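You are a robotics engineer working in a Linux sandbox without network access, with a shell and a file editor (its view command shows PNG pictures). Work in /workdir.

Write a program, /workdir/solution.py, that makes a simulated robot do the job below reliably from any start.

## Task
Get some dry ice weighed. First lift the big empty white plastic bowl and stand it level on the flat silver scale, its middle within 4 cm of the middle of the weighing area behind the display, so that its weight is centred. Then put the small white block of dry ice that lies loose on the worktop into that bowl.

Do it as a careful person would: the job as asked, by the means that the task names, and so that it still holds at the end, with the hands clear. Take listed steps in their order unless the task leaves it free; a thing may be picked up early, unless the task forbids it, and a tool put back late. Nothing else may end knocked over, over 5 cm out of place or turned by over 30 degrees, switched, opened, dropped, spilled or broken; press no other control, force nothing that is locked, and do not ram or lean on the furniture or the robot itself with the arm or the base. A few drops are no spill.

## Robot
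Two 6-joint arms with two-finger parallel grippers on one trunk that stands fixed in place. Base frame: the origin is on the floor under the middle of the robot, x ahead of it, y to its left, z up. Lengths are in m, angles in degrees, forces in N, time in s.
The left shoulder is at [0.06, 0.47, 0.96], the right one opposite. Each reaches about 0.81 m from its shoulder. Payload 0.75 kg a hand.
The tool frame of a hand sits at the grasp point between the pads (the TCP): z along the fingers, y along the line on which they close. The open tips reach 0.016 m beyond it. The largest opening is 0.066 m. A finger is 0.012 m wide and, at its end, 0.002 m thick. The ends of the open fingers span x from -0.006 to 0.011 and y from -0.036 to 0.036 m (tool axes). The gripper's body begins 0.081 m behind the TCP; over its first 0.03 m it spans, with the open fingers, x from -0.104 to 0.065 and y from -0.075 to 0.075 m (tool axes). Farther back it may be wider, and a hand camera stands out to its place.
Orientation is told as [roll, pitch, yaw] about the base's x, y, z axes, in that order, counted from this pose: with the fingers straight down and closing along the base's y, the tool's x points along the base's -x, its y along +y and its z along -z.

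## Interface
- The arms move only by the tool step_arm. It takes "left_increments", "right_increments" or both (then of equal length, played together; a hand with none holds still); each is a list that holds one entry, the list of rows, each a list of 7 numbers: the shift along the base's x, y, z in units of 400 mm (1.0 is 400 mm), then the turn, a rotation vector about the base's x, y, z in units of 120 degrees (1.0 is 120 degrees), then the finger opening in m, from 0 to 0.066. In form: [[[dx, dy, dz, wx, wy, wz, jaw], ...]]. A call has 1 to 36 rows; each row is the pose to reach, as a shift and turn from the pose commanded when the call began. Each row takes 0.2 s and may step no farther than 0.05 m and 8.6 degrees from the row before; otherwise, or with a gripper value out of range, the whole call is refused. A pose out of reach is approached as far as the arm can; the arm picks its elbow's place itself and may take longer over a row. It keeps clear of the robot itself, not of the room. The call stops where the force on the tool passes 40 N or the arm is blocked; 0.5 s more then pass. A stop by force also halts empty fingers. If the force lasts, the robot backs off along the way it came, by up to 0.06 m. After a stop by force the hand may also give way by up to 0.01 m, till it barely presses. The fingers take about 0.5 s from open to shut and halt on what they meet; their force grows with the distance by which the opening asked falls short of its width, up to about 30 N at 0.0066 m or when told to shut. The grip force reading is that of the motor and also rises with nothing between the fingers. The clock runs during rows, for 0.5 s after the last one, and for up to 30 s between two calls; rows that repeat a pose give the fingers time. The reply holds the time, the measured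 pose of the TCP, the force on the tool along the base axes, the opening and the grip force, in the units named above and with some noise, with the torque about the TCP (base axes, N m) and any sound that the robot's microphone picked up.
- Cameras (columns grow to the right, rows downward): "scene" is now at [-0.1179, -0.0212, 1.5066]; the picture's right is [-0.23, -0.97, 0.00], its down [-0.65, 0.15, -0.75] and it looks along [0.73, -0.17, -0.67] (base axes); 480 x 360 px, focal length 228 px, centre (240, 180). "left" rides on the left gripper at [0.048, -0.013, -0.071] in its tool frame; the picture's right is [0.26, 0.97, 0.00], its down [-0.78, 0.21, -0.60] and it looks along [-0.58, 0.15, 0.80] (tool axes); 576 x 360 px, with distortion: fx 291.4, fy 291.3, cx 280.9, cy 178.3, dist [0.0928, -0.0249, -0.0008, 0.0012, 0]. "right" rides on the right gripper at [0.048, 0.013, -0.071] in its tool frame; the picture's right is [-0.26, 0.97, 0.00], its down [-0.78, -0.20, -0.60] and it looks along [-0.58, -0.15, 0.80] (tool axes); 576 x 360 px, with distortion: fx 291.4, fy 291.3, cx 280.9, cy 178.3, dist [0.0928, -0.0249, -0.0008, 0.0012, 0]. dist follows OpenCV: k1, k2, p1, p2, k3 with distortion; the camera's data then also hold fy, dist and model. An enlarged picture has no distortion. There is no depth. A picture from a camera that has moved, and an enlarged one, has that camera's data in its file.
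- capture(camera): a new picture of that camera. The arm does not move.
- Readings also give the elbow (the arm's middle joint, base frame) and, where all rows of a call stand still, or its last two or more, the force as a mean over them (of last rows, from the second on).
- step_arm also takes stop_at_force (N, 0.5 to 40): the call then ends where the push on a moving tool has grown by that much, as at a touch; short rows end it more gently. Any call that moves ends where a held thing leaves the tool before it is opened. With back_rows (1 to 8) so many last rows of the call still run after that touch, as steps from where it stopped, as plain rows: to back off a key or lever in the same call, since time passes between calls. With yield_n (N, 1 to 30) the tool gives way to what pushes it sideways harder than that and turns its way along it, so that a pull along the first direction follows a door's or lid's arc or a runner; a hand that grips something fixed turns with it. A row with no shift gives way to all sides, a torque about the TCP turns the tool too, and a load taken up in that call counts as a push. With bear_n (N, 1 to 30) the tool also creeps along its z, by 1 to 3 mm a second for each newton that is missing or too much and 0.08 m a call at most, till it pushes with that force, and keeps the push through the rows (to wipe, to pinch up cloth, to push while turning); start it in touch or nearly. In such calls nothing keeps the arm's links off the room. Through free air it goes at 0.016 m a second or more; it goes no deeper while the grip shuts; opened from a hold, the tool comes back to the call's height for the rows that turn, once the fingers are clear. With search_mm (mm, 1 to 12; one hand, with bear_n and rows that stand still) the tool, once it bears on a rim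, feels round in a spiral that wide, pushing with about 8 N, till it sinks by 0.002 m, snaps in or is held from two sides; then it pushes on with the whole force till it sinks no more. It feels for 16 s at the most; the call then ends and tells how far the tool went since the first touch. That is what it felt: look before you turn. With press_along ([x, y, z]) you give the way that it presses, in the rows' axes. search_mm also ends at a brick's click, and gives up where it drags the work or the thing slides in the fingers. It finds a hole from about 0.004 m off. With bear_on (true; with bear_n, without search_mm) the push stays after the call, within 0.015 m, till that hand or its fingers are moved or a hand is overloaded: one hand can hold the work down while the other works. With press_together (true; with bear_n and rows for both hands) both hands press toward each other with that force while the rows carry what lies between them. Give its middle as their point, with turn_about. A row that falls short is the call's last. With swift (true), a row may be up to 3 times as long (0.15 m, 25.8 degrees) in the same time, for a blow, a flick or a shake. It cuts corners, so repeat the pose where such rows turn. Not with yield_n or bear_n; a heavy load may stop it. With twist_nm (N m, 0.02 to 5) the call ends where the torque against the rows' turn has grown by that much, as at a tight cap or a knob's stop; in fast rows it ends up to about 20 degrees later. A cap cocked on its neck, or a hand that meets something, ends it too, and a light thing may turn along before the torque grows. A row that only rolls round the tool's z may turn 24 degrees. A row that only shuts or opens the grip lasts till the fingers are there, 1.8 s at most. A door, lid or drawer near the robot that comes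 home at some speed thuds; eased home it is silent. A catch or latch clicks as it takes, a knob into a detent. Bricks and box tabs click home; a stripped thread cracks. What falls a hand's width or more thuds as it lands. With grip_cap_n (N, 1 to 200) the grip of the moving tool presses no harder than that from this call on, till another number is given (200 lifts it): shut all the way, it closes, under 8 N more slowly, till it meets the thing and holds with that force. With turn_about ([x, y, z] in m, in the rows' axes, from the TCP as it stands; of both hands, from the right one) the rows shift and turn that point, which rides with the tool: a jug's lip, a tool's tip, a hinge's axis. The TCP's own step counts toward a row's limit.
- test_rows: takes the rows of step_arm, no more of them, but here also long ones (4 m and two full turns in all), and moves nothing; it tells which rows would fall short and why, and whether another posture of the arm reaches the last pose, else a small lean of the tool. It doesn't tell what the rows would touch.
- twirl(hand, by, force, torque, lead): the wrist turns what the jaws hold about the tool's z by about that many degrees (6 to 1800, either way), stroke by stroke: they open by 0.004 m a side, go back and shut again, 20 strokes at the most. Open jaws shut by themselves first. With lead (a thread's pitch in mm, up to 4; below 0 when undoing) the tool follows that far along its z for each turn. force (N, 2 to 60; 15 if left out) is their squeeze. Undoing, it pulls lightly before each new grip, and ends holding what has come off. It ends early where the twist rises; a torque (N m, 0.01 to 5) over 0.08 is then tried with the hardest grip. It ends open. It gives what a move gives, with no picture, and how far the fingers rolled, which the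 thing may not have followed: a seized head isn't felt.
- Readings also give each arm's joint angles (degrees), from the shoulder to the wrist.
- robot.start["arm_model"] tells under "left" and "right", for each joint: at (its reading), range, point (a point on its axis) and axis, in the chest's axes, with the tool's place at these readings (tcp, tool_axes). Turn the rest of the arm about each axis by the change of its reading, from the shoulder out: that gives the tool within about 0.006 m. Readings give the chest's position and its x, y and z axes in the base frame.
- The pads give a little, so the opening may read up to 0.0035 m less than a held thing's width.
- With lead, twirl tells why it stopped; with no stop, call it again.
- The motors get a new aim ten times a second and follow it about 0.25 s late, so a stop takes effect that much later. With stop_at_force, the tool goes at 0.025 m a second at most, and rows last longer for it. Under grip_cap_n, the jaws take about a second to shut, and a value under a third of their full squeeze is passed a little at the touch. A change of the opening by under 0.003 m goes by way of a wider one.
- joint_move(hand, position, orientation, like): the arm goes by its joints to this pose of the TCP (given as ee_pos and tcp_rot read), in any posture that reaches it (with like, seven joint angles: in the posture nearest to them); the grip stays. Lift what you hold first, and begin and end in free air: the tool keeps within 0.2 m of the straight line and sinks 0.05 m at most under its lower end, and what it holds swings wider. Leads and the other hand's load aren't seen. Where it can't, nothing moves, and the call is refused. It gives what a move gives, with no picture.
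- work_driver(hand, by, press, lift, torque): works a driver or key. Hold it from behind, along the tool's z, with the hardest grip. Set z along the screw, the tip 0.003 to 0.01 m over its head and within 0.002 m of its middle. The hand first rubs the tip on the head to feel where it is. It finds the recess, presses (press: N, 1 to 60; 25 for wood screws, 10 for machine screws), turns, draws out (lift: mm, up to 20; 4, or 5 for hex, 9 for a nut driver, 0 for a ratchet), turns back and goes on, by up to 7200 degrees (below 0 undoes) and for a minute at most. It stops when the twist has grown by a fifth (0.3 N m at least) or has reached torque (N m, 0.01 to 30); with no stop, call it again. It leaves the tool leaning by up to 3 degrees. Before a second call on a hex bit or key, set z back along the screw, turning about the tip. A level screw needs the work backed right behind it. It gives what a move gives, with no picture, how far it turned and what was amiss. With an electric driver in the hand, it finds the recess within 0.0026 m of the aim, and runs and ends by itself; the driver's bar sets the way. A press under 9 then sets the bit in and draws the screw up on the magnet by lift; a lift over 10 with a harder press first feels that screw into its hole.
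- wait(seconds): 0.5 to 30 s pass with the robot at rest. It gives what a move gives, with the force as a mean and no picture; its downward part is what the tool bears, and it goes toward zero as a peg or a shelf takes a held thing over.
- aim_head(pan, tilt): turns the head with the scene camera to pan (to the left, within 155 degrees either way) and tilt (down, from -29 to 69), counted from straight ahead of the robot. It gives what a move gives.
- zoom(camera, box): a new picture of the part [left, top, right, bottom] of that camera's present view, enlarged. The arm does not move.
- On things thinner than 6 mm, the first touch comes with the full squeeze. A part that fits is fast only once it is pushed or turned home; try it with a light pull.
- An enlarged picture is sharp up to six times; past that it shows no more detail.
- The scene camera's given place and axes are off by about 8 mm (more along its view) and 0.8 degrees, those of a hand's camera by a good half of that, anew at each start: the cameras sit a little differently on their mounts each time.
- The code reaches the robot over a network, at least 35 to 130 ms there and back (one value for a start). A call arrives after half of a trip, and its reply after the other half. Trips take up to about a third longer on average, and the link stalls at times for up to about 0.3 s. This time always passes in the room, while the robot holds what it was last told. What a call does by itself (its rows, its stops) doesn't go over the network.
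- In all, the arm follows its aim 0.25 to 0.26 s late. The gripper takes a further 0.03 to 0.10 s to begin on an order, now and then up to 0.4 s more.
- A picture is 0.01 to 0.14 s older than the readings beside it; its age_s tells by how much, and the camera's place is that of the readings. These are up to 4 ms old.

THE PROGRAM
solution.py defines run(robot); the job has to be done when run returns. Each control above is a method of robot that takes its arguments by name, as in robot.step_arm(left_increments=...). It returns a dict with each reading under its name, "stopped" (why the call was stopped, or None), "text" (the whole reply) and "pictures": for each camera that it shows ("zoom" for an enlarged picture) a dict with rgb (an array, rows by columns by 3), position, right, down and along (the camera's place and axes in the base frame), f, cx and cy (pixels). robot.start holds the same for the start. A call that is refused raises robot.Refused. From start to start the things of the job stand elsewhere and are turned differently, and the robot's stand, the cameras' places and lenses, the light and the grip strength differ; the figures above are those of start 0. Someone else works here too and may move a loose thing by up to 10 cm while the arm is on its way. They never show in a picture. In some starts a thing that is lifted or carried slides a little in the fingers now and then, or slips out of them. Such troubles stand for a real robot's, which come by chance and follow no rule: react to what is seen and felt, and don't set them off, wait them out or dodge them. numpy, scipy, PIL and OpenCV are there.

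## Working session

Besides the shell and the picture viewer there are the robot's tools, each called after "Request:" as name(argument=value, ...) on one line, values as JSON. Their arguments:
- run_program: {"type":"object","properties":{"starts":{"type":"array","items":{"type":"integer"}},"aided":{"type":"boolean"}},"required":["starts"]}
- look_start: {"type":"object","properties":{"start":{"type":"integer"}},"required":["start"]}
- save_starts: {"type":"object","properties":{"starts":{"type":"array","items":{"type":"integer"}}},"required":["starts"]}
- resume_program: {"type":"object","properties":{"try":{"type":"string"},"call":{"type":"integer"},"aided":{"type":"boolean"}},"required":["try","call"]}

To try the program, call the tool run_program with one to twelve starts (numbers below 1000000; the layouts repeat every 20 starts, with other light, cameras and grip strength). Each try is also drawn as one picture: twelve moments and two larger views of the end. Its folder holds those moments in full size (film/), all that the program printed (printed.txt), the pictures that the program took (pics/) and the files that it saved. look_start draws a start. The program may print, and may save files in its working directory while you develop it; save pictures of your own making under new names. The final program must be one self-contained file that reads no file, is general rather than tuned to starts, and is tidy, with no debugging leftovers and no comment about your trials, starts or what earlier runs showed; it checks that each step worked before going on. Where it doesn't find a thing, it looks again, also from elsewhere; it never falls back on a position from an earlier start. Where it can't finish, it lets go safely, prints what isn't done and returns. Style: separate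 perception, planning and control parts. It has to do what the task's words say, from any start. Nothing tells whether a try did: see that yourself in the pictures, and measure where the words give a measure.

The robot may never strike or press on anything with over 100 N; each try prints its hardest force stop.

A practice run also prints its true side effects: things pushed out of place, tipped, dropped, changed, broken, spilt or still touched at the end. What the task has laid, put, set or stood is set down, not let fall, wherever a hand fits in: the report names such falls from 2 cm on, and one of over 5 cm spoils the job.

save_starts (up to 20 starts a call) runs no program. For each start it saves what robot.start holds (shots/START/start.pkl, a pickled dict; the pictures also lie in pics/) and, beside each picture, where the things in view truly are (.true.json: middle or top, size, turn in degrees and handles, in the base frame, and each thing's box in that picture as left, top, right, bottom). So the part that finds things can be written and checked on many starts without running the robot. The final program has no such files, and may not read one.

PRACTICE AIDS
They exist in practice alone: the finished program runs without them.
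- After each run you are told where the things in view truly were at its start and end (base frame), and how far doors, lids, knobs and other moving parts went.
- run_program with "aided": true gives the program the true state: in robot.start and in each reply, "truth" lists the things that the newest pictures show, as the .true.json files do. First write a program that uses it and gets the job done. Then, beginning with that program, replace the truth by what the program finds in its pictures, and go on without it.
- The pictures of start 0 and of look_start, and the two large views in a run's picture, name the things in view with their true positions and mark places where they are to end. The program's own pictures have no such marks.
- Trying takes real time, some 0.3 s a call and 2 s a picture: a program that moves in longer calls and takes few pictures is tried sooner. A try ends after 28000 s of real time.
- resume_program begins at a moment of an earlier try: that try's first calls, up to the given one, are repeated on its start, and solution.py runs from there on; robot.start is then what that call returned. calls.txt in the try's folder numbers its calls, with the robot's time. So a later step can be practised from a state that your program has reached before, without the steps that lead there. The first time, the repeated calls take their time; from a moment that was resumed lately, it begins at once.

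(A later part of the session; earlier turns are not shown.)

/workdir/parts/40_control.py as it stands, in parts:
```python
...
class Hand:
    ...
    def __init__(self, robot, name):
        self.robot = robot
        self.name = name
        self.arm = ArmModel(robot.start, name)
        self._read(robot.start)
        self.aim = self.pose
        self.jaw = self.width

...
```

Request:
run_program(starts=[0,6,11,16], aided=true)

```text
start 0: the program ran to its end; ended at 66 s after 57 calls; force stops 0; side effects: none; picture: runs/005_start0/film.png
truly, at the start (base frame, m): cooling bowl middle [0.458, -0.231, 0.935], turned -90.0 degrees; digital scale pan top [0.401, 0.028, 0.919], turned 0.0 degrees; dry ice lump middle [0.364, 0.224, 0.911], turned 33.0 degrees; heat dial middle [0.508, -0.234, 1.134], turned to 0.0 degrees (shut 0.0, open 270.0); digital scale middle [0.401, 0.01, 0.91], turned 0.0 degrees; digital scale tare button middle [0.456, -0.076, 0.919], slid to -0.0 (shut 0.0, open 0.002); glass stopper middle [0.554, -0.047, 1.075], turned 110.0 degrees; joint clip middle [0.558, -0.046, 1.071], turned 110.0 degrees; left hotplate cord middle [0.469, -0.133, 0.891]; glass stopper middle [0.451, -0.383, 1.042], turned -102.0 degrees; joint clip middle [0.447, -0.383, 1.039], turned -102.0 degrees; round flask middle [0.553, -0.042, 0.994], turned 110.0 degrees; left hotplate plug middle [0.268, -0.045, 0.786], turned -90.0 degrees; cork ring middle [0.553, -0.04, 0.915], turned -90.0 degrees; left hotplate stirrer middle [0.63, -0.236, 1.124], turned -83.0 degrees; side-arm flask middle [0.472, -0.407, 0.978], turned -102.0 degrees
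truly, at the end (base frame, m): cooling bowl middle [0.391, 0.037, 0.955], turned -86.0 degrees; digital scale pan top [0.401, 0.028, 0.919], turned 0.0 degrees; dry ice lump middle [0.391, 0.036, 0.934], turned -9.0 degrees; glass stopper middle [0.451, -0.383, 1.042], turned -102.0 degrees; joint clip middle [0.447, -0.383, 1.039], turned -102.0 degrees; glass stopper middle [0.437, -0.507, 1.004], turned -156.0 degrees; side-arm flask middle [0.472, -0.407, 0.978], turned -102.0 degrees; side-arm flask middle [0.448, -0.523, 0.947], turned -156.0 degrees; stir dial middle [0.516, -0.301, 1.134], turned to 0.0 degrees (shut 0.0, open 270.0); cork ring middle [0.443, -0.41, 0.915], turned -90.0 degrees; cork ring middle [0.419, -0.544, 0.915], turned -90.0 degrees; flask stopcock middle [0.466, -0.501, 0.937], turned to 0.0 degrees (shut 0.0, open 90.0); heat dial middle [0.508, -0.234, 1.134], turned to 0.0 degrees (shut 0.0, open 270.0); heat dial middle [0.52, -0.595, 1.08], turned to 0.0 degrees (shut 0.0, open 270.0); flask stopcock middle [0.51, -0.425, 0.948], turned to 0.0 degrees (shut 0.0, open 90.0); stir dial middle [0.518, -0.663, 1.08], turned to 0.0 degrees (shut 0.0, open 270.0)
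truly, parts that move: heat dial turns from 0 (shut) to 270 (open) degrees: 0 at the start, 0 to 0 on the way, 0 at the end; digital scale tare button slides from 0 (shut) to 2 (open) mm: -0 at the start, -0 to -0 on the way, -0 at the end; flask stopcock turns from 0 (shut) to 90 (open) degrees: 0 at the start, 0 to 0 on the way, 0 at the end; heat dial turns from 0 (shut) to 270 (open) degrees: 0 at the start, 0 to 0 on the way, 0 at the end; heat dial turns from 0 (shut) to 270 (open) degrees: 0 at the start, 0 to 0 on the way, 0 at the end; stir dial turns from 0 (shut) to 270 (open) degrees: 0 at the start, 0 to 0 on the way, 0 at the end; nitrogen valve turns from 0 (shut) to 180 (open) degrees: 0 at the start, 0 to 0 on the way, 0 at the end; gold jack knob turns from 0 (shut) to 360 (open) degrees: -0.9 at the start, -0.9 to -0.9 on the way, -0.9 at the end
, 0.5, 105.5] Fz 1.8 w 0.0526 0.0 B ([0.391, 0.037, 0.955], 1) I ([0.364, 0.224, 0.911], 0)   []
open r 32.2 [0.2699, 0.0004, 1.0238] [-30.5, 2.4, 105.3] Fz -9.4 w 0.0526 0.0 B ([0.391, 0.037, 0.955], 1) I ([0.364, 0.224, 0.911], 0)   []
park r 36.5 [0.2155, -0.4311, 1.1807] [-0.9, -0.4, -0.3] Fz 8.1 w 0.0526 0.0 B ([0.391, 0.037, 0.955], 1) I ([0.364, 0.224, 0.911], 0)   []
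ice plan left 2 -21 0 0.029729343828313708
ice_pre l 42.0 [0.393, 0.2413, 1.007] [-0.7, -21.4, -146.5] Fz 6.7 w 0.066 0.0 B ([0.391, 0.037, 0.955], 1) I ([0.364, 0.224, 0.911], 0)   []
ice_mid l 43.2 [0.3799, 0.235, 0.9583] [-0.1, -20.9, -147.3] Fz 6.7 w 0.0527 0.1 B ([0.391, 0.037, 0.955], 1) I ([0.364, 0.224, 0.911], 0)   []
ice_at l 45.1 [0.3641, 0.2257, 0.9243] [0.0, -21.0, -147.3] Fz 6.8 w 0.0527 0.1 B ([0.391, 0.037, 0.955], 1) I ([0.364, 0.224, 0.911], 0)   []
ice_shut l 46.6 [0.3637, 0.2251, 0.9226] [0.2, -21.0, -147.1] Fz 8.3 w 0.0199 29.9 B ([0.391, 0.037, 0.955], 1) I ([0.365, 0.223, 0.911], 1)   []
release [0.38499146 0.03962964 0.95113693] 5.187405989379272 (np.float64(0.04228604929328372), np.float64(-4.572468993435809), 85.53259365282548, np.float64(136.2571576341248)) 0.023246756275794374
ice_lift l 49.4 [0.3908, 0.2413, 1.0397] [-2.6, -22.3, -146.4] Fz -9.6 w 0.0199 29.9 B ([0.391, 0.037, 0.955], 1) I ([0.391, 0.24, 1.025], 4)   []
ice_over l 51.6 [0.3844, 0.0433, 1.05] [8.7, 1.5, 173.1] Fz -12.9 w 0.0199 29.4 B ([0.391, 0.037, 0.955], 1) I ([0.388, 0.038, 1.038], 23)   []
ice_down l 53.5 [0.386, 0.0411, 0.9639] [4.5, -2.1, 172.6] Fz 6.3 w 0.0199 30.4 B ([0.391, 0.037, 0.955], 1) I ([0.39, 0.036, 0.951], 18)   []
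ice_down l 55.0 [0.3861, 0.0418, 0.9523] [4.3, -2.1, 172.8] Fz -7.0 w 0.0199 29.7 B ([0.391, 0.037, 0.955], 1) I ([0.39, 0.037, 0.939], 15) stopped in row 5 (left hand): the force on the tool changed by as much as was asked; the commanded pose now lies on the row's line, as far along as the tool got  []
ice_open l 56.8 [0.3863, 0.0421, 0.9524] [4.2, -2.0, 172.7] Fz -3.1 w 0.0359 0.0 B ([0.391, 0.037, 0.955], 1) I ([0.391, 0.036, 0.934], 1)   []
ice_open l 58.6 [0.3896, 0.0362, 1.0364] [7.8, 1.3, 172.3] Fz -8.2 w 0.0359 0.2 B ([0.391, 0.037, 0.955], 1) I ([0.391, 0.036, 0.934], 1)   []
ice_open l 59.9 [0.3893, 0.0364, 1.0416] [8.1, 1.6, 172.3] Fz -9.7 w 0.0659 0.0 B ([0.391, 0.037, 0.955], 1) I ([0.391, 0.036, 0.934], 1)   []
park l 66.2 [0.2147, 0.4373, 1.1814] [1.2, 1.4, -1.0] Fz 9.7 w 0.0659 0.1 B ([0.391, 0.037, 0.955], 1) I ([0.391, 0.036, 0.934], 1)   []

start 6: the program ran to its end; ended at 61 s after 57 calls; force stops 0; side effects: none; picture: runs/005_start6/film.png
truly, at the start (base frame, m): cooling bowl middle [0.508, -0.281, 0.935], turned -90.0 degrees; digital scale pan top [0.451, -0.022, 0.919], turned 0.0 degrees; dry ice lump middle [0.499, 0.215, 0.911], turned 17.0 degrees; digital scale middle [0.451, -0.04, 0.91], turned 0.0 degrees; digital scale tare button middle [0.506, -0.126, 0.919], slid to -0.0 (shut 0.0, open 0.002); glass stopper middle [0.604, -0.097, 1.075], turned 110.0 degrees; glass stopper middle [0.501, -0.433, 1.042], turned -102.0 degrees; joint clip middle [0.608, -0.096, 1.071], turned 110.0 degrees; left hotplate cord middle [0.519, -0.183, 0.891]; round flask middle [0.603, -0.092, 0.994], turned 110.0 degrees; left hotplate plug middle [0.318, -0.095, 0.786], turned -90.0 degrees; side-arm flask middle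 [0.522, -0.457, 0.978], turned -102.0 degrees; left hotplate stirrer middle [0.68, -0.286, 1.124], turned -83.0 degrees; cork ring middle [0.603, -0.09, 0.915], turned -90.0 degrees; pink jack knob middle [0.656, -0.287, 0.991], turned to -0.9 degrees (shut 0.0, open 360.0); cork ring middle [0.493, -0.46, 0.915], turned -90.0 degrees
truly, at the end (base frame, m): cooling bowl middle [0.439, -0.021, 0.955], turned -93.0 degrees; digital scale pan top [0.451, -0.022, 0.919], turned 0.0 degrees; dry ice lump middle [0.44, -0.019, 0.934], turned 96.0 degrees; glass stopper middle [0.501, -0.433, 1.042], turned -102.0 degrees; joint clip middle [0.497, -0.433, 1.039], turned -102.0 degrees; glass stopper middle [0.487, -0.557, 1.004], turned -156.0 degrees; side-arm flask middle [0.522, -0.457, 0.978], turned -102.0 degrees; stir dial middle [0.566, -0.351, 1.134], turned to 0.0 degrees (shut 0.0, open 270.0); heat dial middle [0.558, -0.284, 1.134], turned to 0.0 degrees (shut 0.0, open 270.0); side-arm flask middle [0.498, -0.573, 0.947], turned -156.0 degrees; cork ring middle [0.493, -0.46, 0.915], turned -90.0 degrees; cork ring middle [0.469, -0.594, 0.915], turned -90.0 degrees; flask stopcock middle [0.516, -0.551, 0.937], turned to 0.0 degrees (shut 0.0, open 90.0); flask stopcock middle [0.56, -0.475, 0.948], turned to 0.0 degrees (shut 0.0, open 90.0); heat dial middle [0.57, -0.645, 1.08], turned to 0.0 degrees (shut 0.0, open 270.0); nitrogen valve middle [0.307, 0.41, 0.752], turned to 0.0 degrees (shut 0.0, open 180.0)
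truly, parts that move: digital scale tare button slides from 0 (shut) to 2 (open) mm: -0 at the start, -0 to -0 on the way, -0 at the end; pink jack knob turns from 0 (shut) to 360 (open) degrees: -0.9 at the start, -0.9 to -0.9 on the way, -0.9 at the end; flask stopcock turns from 0 (shut) to 90 (open) degrees: 0 at the start, 0 to 0 on the way, 0 at the end; heat dial turns from 0 (shut) to 270 (open) degrees: 0 at the start, 0 to 0 on the way, 0 at the end; nitrogen valve turns from 0 (shut) to 180 (open) degrees: 0 at the start, 0 to 0 on the way, 0 at the end; water valve turns from 0 (shut) to 180 (open) degrees: 0 at the start, 0 to 0 on the way, 0 at the end; stir dial turns from 0 (shut) to 270 (open) degrees: 0 at the start, 0 to 0 on the way, 0 at the end; heat dial turns from 0 (shut) to 270 (open) degrees: 0 at the start, 0 to 0 on the way, 0 at the end
, 90.5] Fz -2.1 w 0.0514 0.0 B ([0.439, -0.021, 0.955], 1) I ([0.499, 0.215, 0.911], 0)   []
open r 31.3 [0.3173, -0.0178, 1.0314] [-30.6, 2.5, 90.0] Fz -8.6 w 0.0514 0.1 B ([0.439, -0.021, 0.955], 1) I ([0.499, 0.215, 0.911], 0)   []
park r 35.1 [0.2162, -0.4379, 1.1826] [-0.6, 0.0, -0.1] Fz 8.6 w 0.0514 0.0 B ([0.439, -0.021, 0.955], 1) I ([0.499, 0.215, 0.911], 0)   []
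ice plan left 0 0 0 0.03200000000000002
ice_pre l 38.7 [0.4999, 0.2191, 1.0127] [-0.6, 0.0, 17.0] Fz 6.1 w 0.066 0.1 B ([0.439, -0.021, 0.955], 1) I ([0.499, 0.215, 0.911], 0)   []
ice_mid l 40.0 [0.4991, 0.216, 0.9594] [-0.2, 0.1, 17.0] Fz 5.5 w 0.0531 0.2 B ([0.439, -0.021, 0.955], 1) I ([0.499, 0.215, 0.911], 0)   []
ice_at l 41.7 [0.4998, 0.215, 0.9198] [0.1, 0.1, 17.0] Fz 5.5 w 0.0531 0.1 B ([0.439, -0.021, 0.955], 1) I ([0.499, 0.215, 0.911], 0)   []
ice_shut l 43.1 [0.4996, 0.2152, 0.9186] [0.3, 0.1, 17.1] Fz 0.3 w 0.0201 27.0 B ([0.439, -0.021, 0.955], 1) I ([0.499, 0.215, 0.911], 1)   []
release [ 0.4359368  -0.01619793  0.94723903] 14.0 (np.float64(0.011240493871797375), np.float64(-0.012591648184085027), 82.5990331407043, np.float64(-149.27664644253582)) 0.014505641496577626
ice_lift l 45.9 [0.4997, 0.2177, 1.0504] [-0.1, 0.3, 17.0] Fz -10.6 w 0.0201 26.7 B ([0.439, -0.021, 0.955], 1) I ([0.499, 0.218, 1.043], 1)   []
ice_over l 49.1 [0.4372, -0.0136, 1.0475] [-14.1, 20.7, 94.7] Fz -10.3 w 0.0201 26.9 B ([0.439, -0.021, 0.955], 1) I ([0.442, -0.018, 1.042], 26)   []
ice_down l 50.9 [0.4341, -0.0117, 0.9553] [-7.5, 10.8, 96.6] Fz -7.1 w 0.0201 27.3 B ([0.439, -0.021, 0.955], 1) I ([0.437, -0.015, 0.949], 15)   []
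ice_down l 52.1 [0.4338, -0.0119, 0.9572] [-7.4, 10.7, 96.7] Fz -5.8 w 0.0201 27.1 B ([0.439, -0.021, 0.955], 1) I ([0.437, -0.015, 0.951], 14) stopped in row 3 (left hand): the force on the tool changed by as much as was asked; the commanded pose now lies on the row's line, as far along as the tool got  []
ice_open l 53.5 [0.4329, -0.0124, 0.9587] [-7.2, 10.8, 96.3] Fz -7.1 w 0.0359 0.2 B ([0.439, -0.021, 0.955], 1) I ([0.44, -0.019, 0.934], 1)   []
ice_open l 55.3 [0.4387, -0.02, 1.0305] [-13.0, 20.8, 94.3] Fz 7.9 w 0.0359 0.1 B ([0.439, -0.021, 0.955], 1) I ([0.44, -0.019, 0.934], 1)   []
ice_open l 56.7 [0.4388, -0.0198, 1.0309] [-13.0, 20.8, 94.3] Fz 4.9 w 0.0659 0.0 B ([0.439, -0.021, 0.955], 1) I ([0.44, -0.019, 0.934], 1)   []
park l 60.9 [0.216, 0.4392, 1.1813] [-0.7, 1.9, 0.0] Fz 7.9 w 0.0659 0.0 B ([0.439, -0.021, 0.955], 1) I ([0.44, -0.019, 0.934], 1)   []

start 11: the program ran to its end; ended at 63 s after 60 calls; force stops 0; side effects: none; picture: runs/005_start11/film.png
truly, at the start (base frame, m): cooling bowl middle [0.408, -0.081, 0.935], turned -90.0 degrees; digital scale pan top [0.351, 0.178, 0.919], turned 0.0 degrees; dry ice lump middle [0.493, 0.289, 0.911], turned -14.0 degrees; heat dial middle [0.458, -0.084, 1.134], turned to 0.0 degrees (shut 0.0, open 270.0); stir dial middle [0.466, -0.151, 1.134], turned to 0.0 degrees (shut 0.0, open 270.0); glass stopper middle [0.401, -0.233, 1.042], turned -102.0 degrees; joint clip middle [0.397, -0.233, 1.039], turned -102.0 degrees; glass stopper middle [0.504, 0.102, 1.075], turned 110.0 degrees; hotplate power switch middle [0.528, -0.005, 1.101], turned to -11.0 degrees (shut -11.0, open 11.0); digital scale middle [0.351, 0.16, 0.91], turned 0.0 degrees; joint clip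 middle [0.508, 0.104, 1.071], turned 110.0 degrees; digital scale tare button middle [0.406, 0.074, 0.919], slid to -0.0 (shut 0.0, open 0.002); side-arm flask middle [0.422, -0.257, 0.978], turned -102.0 degrees; left hotplate stirrer middle [0.58, -0.086, 1.124], turned -83.0 degrees; round flask middle [0.503, 0.108, 0.994], turned 110.0 degrees; left hotplate cord middle [0.419, 0.017, 0.891]
truly, at the end (base frame, m): cooling bowl middle [0.339, 0.183, 0.955], turned -93.0 degrees; digital scale pan top [0.351, 0.178, 0.919], turned 0.0 degrees; dry ice lump middle [0.337, 0.178, 0.934], turned -34.0 degrees; glass stopper middle [0.387, -0.357, 1.004], turned -156.0 degrees; heat dial middle [0.47, -0.445, 1.08], turned to 0.0 degrees (shut 0.0, open 270.0); stir dial middle [0.468, -0.513, 1.08], turned to 0.0 degrees (shut 0.0, open 270.0); side-arm flask middle [0.398, -0.373, 0.947], turned -156.0 degrees; cork ring middle [0.369, -0.394, 0.915], turned -90.0 degrees; glass stopper middle [0.401, -0.233, 1.042], turned -102.0 degrees; side-arm flask middle [0.422, -0.257, 0.978], turned -102.0 degrees; gold jack knob middle [0.495, -0.455, 0.964], turned to -0.9 degrees (shut 0.0, open 360.0); jack crossbar middle [0.507, -0.456, 0.964], slid to -0.0 (shut -0.2, open 0.2); cork ring middle [0.393, -0.261, 0.915], turned -90.0 degrees; stir dial middle [0.466, -0.151, 1.134], turned to 0.0 degrees (shut 0.0, open 270.0); gold jack platform middle [0.572, -0.457, 1.022], slid to -0.0 (shut -0.052, open 0.108); round flask middle [0.6, -0.426, 1.242], turned 60.0 degrees
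truly, parts that move: heat dial turns from 0 (shut) to 270 (open) degrees: 0 at the start, 0 to 0 on the way, 0 at the end; stir dial turns from 0 (shut) to 270 (open) degrees: 0 at the start, 0 to 0 on the way, 0 at the end; hotplate power switch turns from -11 (shut) to 11 (open) degrees: -11 at the start, -11 to -11 on the way, -11 at the end; digital scale tare button slides from 0 (shut) to 2 (open) mm: -0 at the start, -0 to -0 on the way, -0 at the end; pink jack knob turns from 0 (shut) to 360 (open) degrees: -0.9 at the start, -0.9 to -0.9 on the way, -0.9 at the end; flask stopcock turns from 0 (shut) to 90 (open) degrees: 0 at the start, 0 to 0 on the way, 0 at the end; gold jack knob turns from 0 (shut) to 360 (open) degrees: -0.9 at the start, -0.9 to -0.9 on the way, -0.9 at the end; jack crossbar slides from -200 (shut) to 200 (open) mm: -0 at the start, -0 to -0 on the way, -0 at the end
 []
open l 33.9 [0.2199, 0.2191, 1.0388] [31.1, 0.9, -105.0] Fz -7.5 w 0.0515 0.1 B ([0.339, 0.183, 0.955], 1) I ([0.493, 0.289, 0.911], 0)   []
park l 38.1 [0.2113, 0.4372, 1.1767] [1.1, -0.3, 0.0] Fz -9.9 w 0.0515 0.0 B ([0.339, 0.183, 0.955], 1) I ([0.493, 0.289, 0.911], 0)   []
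ice plan left 1 0 0 0.014504362733672845
ice_pre l 41.8 [0.4973, 0.2867, 1.0062] [2.5, -1.0, 76.2] Fz 5.4 w 0.0655 0.1 B ([0.339, 0.183, 0.955], 1) I ([0.493, 0.289, 0.911], 0)   []
ice_mid l 43.0 [0.4877, 0.2921, 0.9522] [1.0, -0.2, 76.2] Fz 0.6 w 0.0655 0.0 B ([0.339, 0.183, 0.955], 1) I ([0.493, 0.289, 0.911], 0)   []
ice_at l 44.6 [0.4946, 0.2901, 0.9377] [-2.1, 0.6, 76.1] Fz 5.8 w 0.0655 0.0 B ([0.339, 0.183, 0.955], 1) I ([0.493, 0.289, 0.911], 0)   []
ice_at l 45.4 [0.4937, 0.2908, 0.9193] [-0.2, -0.1, 76.1] Fz 4.5 w 0.0655 0.1 B ([0.339, 0.183, 0.955], 1) I ([0.493, 0.289, 0.911], 0)   []
ice_shut l 46.8 [0.4937, 0.2904, 0.9188] [-0.2, 0.0, 76.1] Fz 6.2 w 0.0347 32.8 B ([0.339, 0.183, 0.955], 1) I ([0.493, 0.289, 0.911], 1)   []
release [0.33955919 0.18382904 0.943     ] 0.0 (np.float64(0.16588157406827897), np.float64(0.0), 70.62129078092214, np.float64(-101.66959351343769)) 0.02651246819199488
ice_lift l 49.4 [0.4952, 0.2889, 1.0329] [3.2, -0.6, 76.5] Fz -7.5 w 0.0347 33.1 B ([0.339, 0.183, 0.955], 1) I ([0.494, 0.288, 1.023], 3)   []
ice_over l 51.4 [0.3459, 0.18, 1.0401] [2.8, -1.0, 56.5] Fz 5.5 w 0.0347 32.6 B ([0.339, 0.183, 0.955], 1) I ([0.342, 0.175, 1.031], 3)   []
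ice_down l 53.2 [0.3405, 0.1831, 0.9633] [1.0, -0.7, 56.5] Fz 5.7 w 0.0347 33.2 B ([0.339, 0.183, 0.955], 1) I ([0.338, 0.177, 0.954], 3)   []
ice_down l 55.3 [0.3394, 0.1835, 0.9428] [0.6, -0.3, 56.2] Fz -2.9 w 0.0347 33.1 B ([0.339, 0.183, 0.955], 1) I ([0.337, 0.178, 0.935], 0) stopped in row 7 (left hand): the force on the tool changed by as much as was asked; the commanded pose now lies on the row's line, as far along as the tool got  []
ice_open l 56.6 [0.3386, 0.1844, 0.9432] [1.0, -0.4, 56.2] Fz -4.0 w 0.0502 0.0 B ([0.339, 0.183, 0.955], 1) I ([0.337, 0.178, 0.934], 1)   []
ice_open l 58.4 [0.3417, 0.1822, 1.0363] [2.1, -0.4, 55.7] Fz -7.7 w 0.0502 0.0 B ([0.339, 0.183, 0.955], 1) I ([0.337, 0.178, 0.934], 1)   []
ice_open l 60.2 [0.3417, 0.1822, 1.0368] [2.1, -0.5, 55.7] Fz -5.3 w 0.0658 0.0 B ([0.339, 0.183, 0.955], 1) I ([0.337, 0.178, 0.934], 1)   []
park l 63.0 [0.2134, 0.4377, 1.1743] [-0.2, 1.4, -0.1] Fz -6.9 w 0.0658 0.0 B ([0.339, 0.183, 0.955], 1) I ([0.337, 0.178, 0.934], 1)   []

start 16: the program crashed; ended at 0 s after 1 calls; force stops 0; side effects: none; picture: runs/005_start16/film.png
truly, at the start (base frame, m): cooling bowl middle [0.408, -0.281, 0.935], turned -90.0 degrees; digital scale pan top [0.351, -0.022, 0.919], turned 0.0 degrees; dry ice lump middle [0.332, 0.112, 0.911], turned -108.0 degrees; heat dial middle [0.458, -0.284, 1.134], turned to 0.0 degrees (shut 0.0, open 270.0); stir dial middle [0.466, -0.351, 1.134], turned to 0.0 degrees (shut 0.0, open 270.0); hotplate power switch middle [0.528, -0.204, 1.101], turned to -11.0 degrees (shut -11.0, open 11.0); glass stopper middle [0.504, -0.097, 1.075], turned 110.0 degrees; joint clip middle [0.508, -0.096, 1.071], turned 110.0 degrees; glass stopper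 middle [0.401, -0.433, 1.042], turned -102.0 degrees; joint clip middle [0.397, -0.433, 1.039], turned -102.0 degrees; digital scale tare button middle [0.406, -0.126, 0.919], slid to -0.0 (shut 0.0, open 0.002); left hotplate stirrer middle [0.58, -0.286, 1.124], turned -83.0 degrees; left hotplate cord middle [0.419, -0.183, 0.891]; digital scale middle [0.351, -0.04, 0.91], turned 0.0 degrees; round flask middle [0.503, -0.092, 0.994], turned 110.0 degrees; pink jack knob middle [0.556, -0.287, 0.991], turned to -0.9 degrees (shut 0.0, open 360.0)
truly, at the end (base frame, m): cooling bowl middle [0.408, -0.281, 0.935], turned -90.0 degrees; digital scale pan top [0.351, -0.022, 0.919], turned 0.0 degrees; dry ice lump middle [0.332, 0.112, 0.911], turned -108.0 degrees; heat dial middle [0.458, -0.284, 1.134], turned to 0.0 degrees (shut 0.0, open 270.0); stir dial middle [0.466, -0.351, 1.134], turned to 0.0 degrees (shut 0.0, open 270.0); hotplate power switch middle [0.528, -0.204, 1.101], turned to -11.0 degrees (shut -11.0, open 11.0); glass stopper middle [0.504, -0.097, 1.075], turned 110.0 degrees; joint clip middle [0.508, -0.096, 1.071], turned 110.0 degrees; glass stopper middle [0.401, -0.433, 1.042], turned -102.0 degrees; joint clip middle [0.397, -0.433, 1.039], turned -102.0 degrees; digital scale tare button middle [0.406, -0.126, 0.919], slid to -0.0 (shut 0.0, open 0.002); left hotplate stirrer middle [0.58, -0.286, 1.124], turned -83.0 degrees; left hotplate cord middle [0.419, -0.183, 0.891]; digital scale middle [0.351, -0.04, 0.91], turned 0.0 degrees; round flask middle [0.503, -0.092, 0.994], turned 110.0 degrees; pink jack knob middle [0.556, -0.287, 0.991], turned to -0.9 degrees (shut 0.0, open 360.0)
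truly, parts that move: heat dial turns from 0 (shut) to 270 (open) degrees: 0 at the start, 0 to 0 on the way, 0 at the end; stir dial turns from 0 (shut) to 270 (open) degrees: 0 at the start, 0 to 0 on the way, 0 at the end; hotplate power switch turns from -11 (shut) to 11 (open) degrees: -11 at the start, -11 to -11 on the way, -11 at the end; digital scale tare button slides from 0 (shut) to 2 (open) mm: -0 at the start, -0 to -0 on the way, -0 at the end; pink jack knob turns from 0 (shut) to 360 (open) degrees: -0.9 at the start, -0.9 to -0.9 on the way, -0.9 at the end
Traceback (most recent call last):
  File "solution.py", line 500, in run
    try: job(robot)
         ~~~^^^^^^^
  File "solution.py", line 504, in job
    for h in H.values(): h.go(h.arm.rest)
                         ~~~~^^^^^^^^^^^^
  File "solution.py", line 447, in go
    return self._play(poses_along(path, speed, 7.5), **options)
           ~~~~~~~~~~^^^^^^^^^^^^^^^^^^^^^^^^^^^^^^^^^^^^^^^^^^
  File "solution.py", line 435, in _play
    reply = self.robot.step_arm(**{f"{self.name}_increments": [rows]}, **options)
  File "solution.py", line 475, in f
    o=getattr(s.r,n)(**kw); s.last=o; s.read.update({k:v for k,v in o.items() if k not in('pictures','text','truth')})
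Refused: 0.0661 is not a number from 0 to 0.066
```

```bash
cd /workdir; for s in 0 6 11; do grep "^bowl_\(at\|shut\)\|^carry\|^lower" runs/005_start$s/printed.txt | sed 's/ I (.*)//' | cut -c1-150; echo; done; ls runs/005_start0
sed -i 's/self.jaw = self.width$/self.jaw = FULL_OPENING/' parts/40_control.py
python3 - <<'E'
s=open('dev/collect.py').read()
s=s.replace("LOG=[]\n","LOG=[]\n_f=None\ndef print(*a):\n    global _f\n    _f=_f or open('trace.txt','w')\n    _f.write(' '.join(map(str,a))+'\\n'); _f.flush()\n")
open('dev/collect.py','w').write(s)
E
cat parts/10_geometry.py parts/30_planning.py parts/40_control.py dev/collect.py > solution.py
```

```text
bowl_at r 12.9 [0.3789, -0.253, 0.9408] [-33.3, -0.1, 104.7] Fz 8.1 w 0.0519 0.1 B ([0.458, -0.231, 0.935], 0)   []
bowl_shut r 14.6 [0.3786, -0.2532, 0.9389] [-33.0, 0.0, 104.7] Fz 4.0 w 0.0106 29.9 B ([0.457, -0.229, 0.941], 6)   []
carry0 r 16.1 [0.3754, -0.256, 0.9814] [-29.7, 0.6, 105.4] Fz -10.1 w 0.0104 30.1 B ([0.455, -0.233, 0.981], 4)   []
carry1 r 17.6 [0.3319, -0.2205, 0.9822] [-30.3, 0.4, 105.2] Fz -1.4 w 0.0099 30.4 B ([0.409, -0.196, 0.986], 5)   []
carry2 r 19.0 [0.2804, -0.1913, 0.9819] [-30.3, 0.8, 105.3] Fz -8.6 w 0.0098 30.4 B ([0.357, -0.166, 0.985], 4)   []
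carry3 r 20.5 [0.2807, -0.1361, 0.9869] [-31.0, 0.3, 105.2] Fz -5.0 w 0.0098 30.0 B ([0.356, -0.111, 0.99], 5)   []
carry4 r 22.1 [0.2804, -0.0777, 0.9858] [-31.3, 0.4, 105.3] Fz -4.5 w 0.0098 29.8 B ([0.356, -0.052, 0.99], 5)   []
carry5 r 23.5 [0.2817, -0.0201, 0.9839] [-31.4, 0.3, 105.1] Fz -4.5 w 0.0098 29.9 B ([0.357, 0.005, 0.988], 5)   []
carry6 r 24.6 [0.309, 0.0072, 0.9831] [-31.3, 0.4, 105.3] Fz -5.9 w 0.0098 30.0 B ([0.385, 0.032, 0.988], 5)   []
lower r 26.2 [0.3102, 0.0094, 0.9711] [-31.4, -0.1, 105.3] Fz 6.2 w 0.0098 29.8 B ([0.386, 0.035, 0.976], 5)   []
lower r 28.0 [0.3107, 0.0072, 0.956] [-31.5, 0.5, 105.5] Fz -4.4 w 0.01 29.8 B ([0.386, 0.033, 0.964], 7): the force on the tool changed by as much as

bowl_at r 14.1 [0.4271, -0.2814, 0.9398] [-33.0, 0.1, 90.2] Fz 6.2 w 0.052 0.2 B ([0.508, -0.281, 0.935], 0)   []
bowl_shut r 15.5 [0.4272, -0.2821, 0.9376] [-33.0, 0.2, 90.2] Fz 0.4 w 0.0115 26.8 B ([0.506, -0.285, 0.944], 8)   []
carry0 r 16.9 [0.4213, -0.2846, 0.9766] [-30.0, 0.9, 90.6] Fz -10.2 w 0.0115 26.8 B ([0.501, -0.287, 0.98], 5)   []
carry1 r 18.4 [0.3775, -0.2495, 0.9812] [-30.7, 0.5, 90.4] Fz -1.0 w 0.0115 27.2 B ([0.456, -0.251, 0.984], 6)   []
carry2 r 19.8 [0.3286, -0.2173, 0.9806] [-30.9, 0.8, 90.4] Fz -3.1 w 0.0115 27.0 B ([0.406, -0.219, 0.981], 5)   []
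carry3 r 21.1 [0.3273, -0.1627, 0.9849] [-31.5, 0.1, 90.4] Fz -5.3 w 0.0115 27.0 B ([0.404, -0.165, 0.986], 5)   []
carry4 r 22.6 [0.3272, -0.1073, 0.9853] [-31.7, 0.3, 90.5] Fz -4.4 w 0.0115 26.7 B ([0.404, -0.109, 0.987], 5)   []
carry5 r 24.0 [0.3297, -0.0493, 0.9846] [-31.7, 0.3, 90.3] Fz -4.5 w 0.0115 27.0 B ([0.407, -0.051, 0.987], 5)   []
carry6 r 25.1 [0.3557, -0.0208, 0.9834] [-31.7, 0.4, 90.7] Fz -5.1 w 0.0115 27.0 B ([0.434, -0.021, 0.986], 5)   []
lower r 26.4 [0.3563, -0.0196, 0.9705] [-31.7, -0.1, 90.6] Fz 5.1 w 0.0115 26.9 B ([0.434, -0.02, 0.973], 6)   []
lower r 28.0 [0.3573, -0.0196, 0.959] [-31.9, 0.1, 90.8] Fz -5.0 w 0.0114 27.1 B ([0.435, -0.021, 0.963], 6): the force on the tool changed by as much

bowl_at l 14.5 [0.3264, -0.058, 0.9388] [33.4, 0.1, -105.2] Fz 3.8 w 0.0521 0.0 B ([0.408, -0.081, 0.935], 0)   []
bowl_at l 15.3 [0.33, -0.0585, 0.9394] [33.0, 0.3, -104.9] Fz -3.1 w 0.0521 0.1 B ([0.408, -0.081, 0.935], 0)   []
bowl_at l 16.1 [0.3294, -0.0601, 0.9398] [32.6, 0.0, -104.7] Fz -2.1 w 0.0521 0.0 B ([0.408, -0.081, 0.935], 0)   []
bowl_shut l 17.5 [0.3298, -0.0609, 0.9401] [32.6, -0.1, -104.7] Fz -0.9 w 0.0101 32.9 B ([0.406, -0.085, 0.942], 6)   []
carry0 l 18.6 [0.3252, -0.0567, 0.9656] [29.8, 2.4, -105.4] Fz -8.4 w 0.0101 33.0 B ([0.401, -0.082, 0.964], 5)   []
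carry1 l 20.1 [0.2801, -0.0236, 0.9661] [30.0, 2.2, -105.1] Fz 1.2 w 0.0101 33.4 B ([0.355, -0.048, 0.964], 5)   []
carry2 l 21.5 [0.2334, 0.0098, 0.9712] [30.3, 2.1, -105.0] Fz -0.3 w 0.0101 33.1 B ([0.307, -0.015, 0.968], 5)   []
carry3 l 22.8 [0.2304, 0.0656, 0.9748] [30.4, 1.8, -105.3] Fz -0.5 w 0.0101 33.1 B ([0.303, 0.041, 0.972], 5)   []
carry4 l 24.3 [0.231, 0.1236, 0.9786] [30.5, 1.4, -105.1] Fz 1.2 w 0.0101 33.4 B ([0.303, 0.099, 0.976], 5)   []
carry5 l 25.7 [0.2311, 0.1787, 0.9831] [30.8, 1.1, -105.1] Fz 0.6 w 0.0101 32.8 B ([0.303, 0.154, 0.982], 5)   []
carry6 l 26.8 [0.261, 0.2046, 0.9846] [30.7, 1.0, -105.1] Fz 0.4 w 0.0101 33.0 B ([0.334, 0.18, 0.985], 5)   []
lower l 28.1 [0.2608, 0.2067, 0.9742] [31.3, -0.1, -105.0] Fz 5.1 w 0.0101 32.8 B ([0.334, 0.182, 0.975], 5)   []
lower l 29.8 [0.2607, 0.2075, 0.9581] [31.3, 0.2, -105.3] Fz -5.9 w 0.0092 32.5 B ([0.335, 0.183, 0.966], 9): the force on the tool changed by as much

calls.txt
film
film.png
log.pkl
pics
printed.txt
solution.py
```

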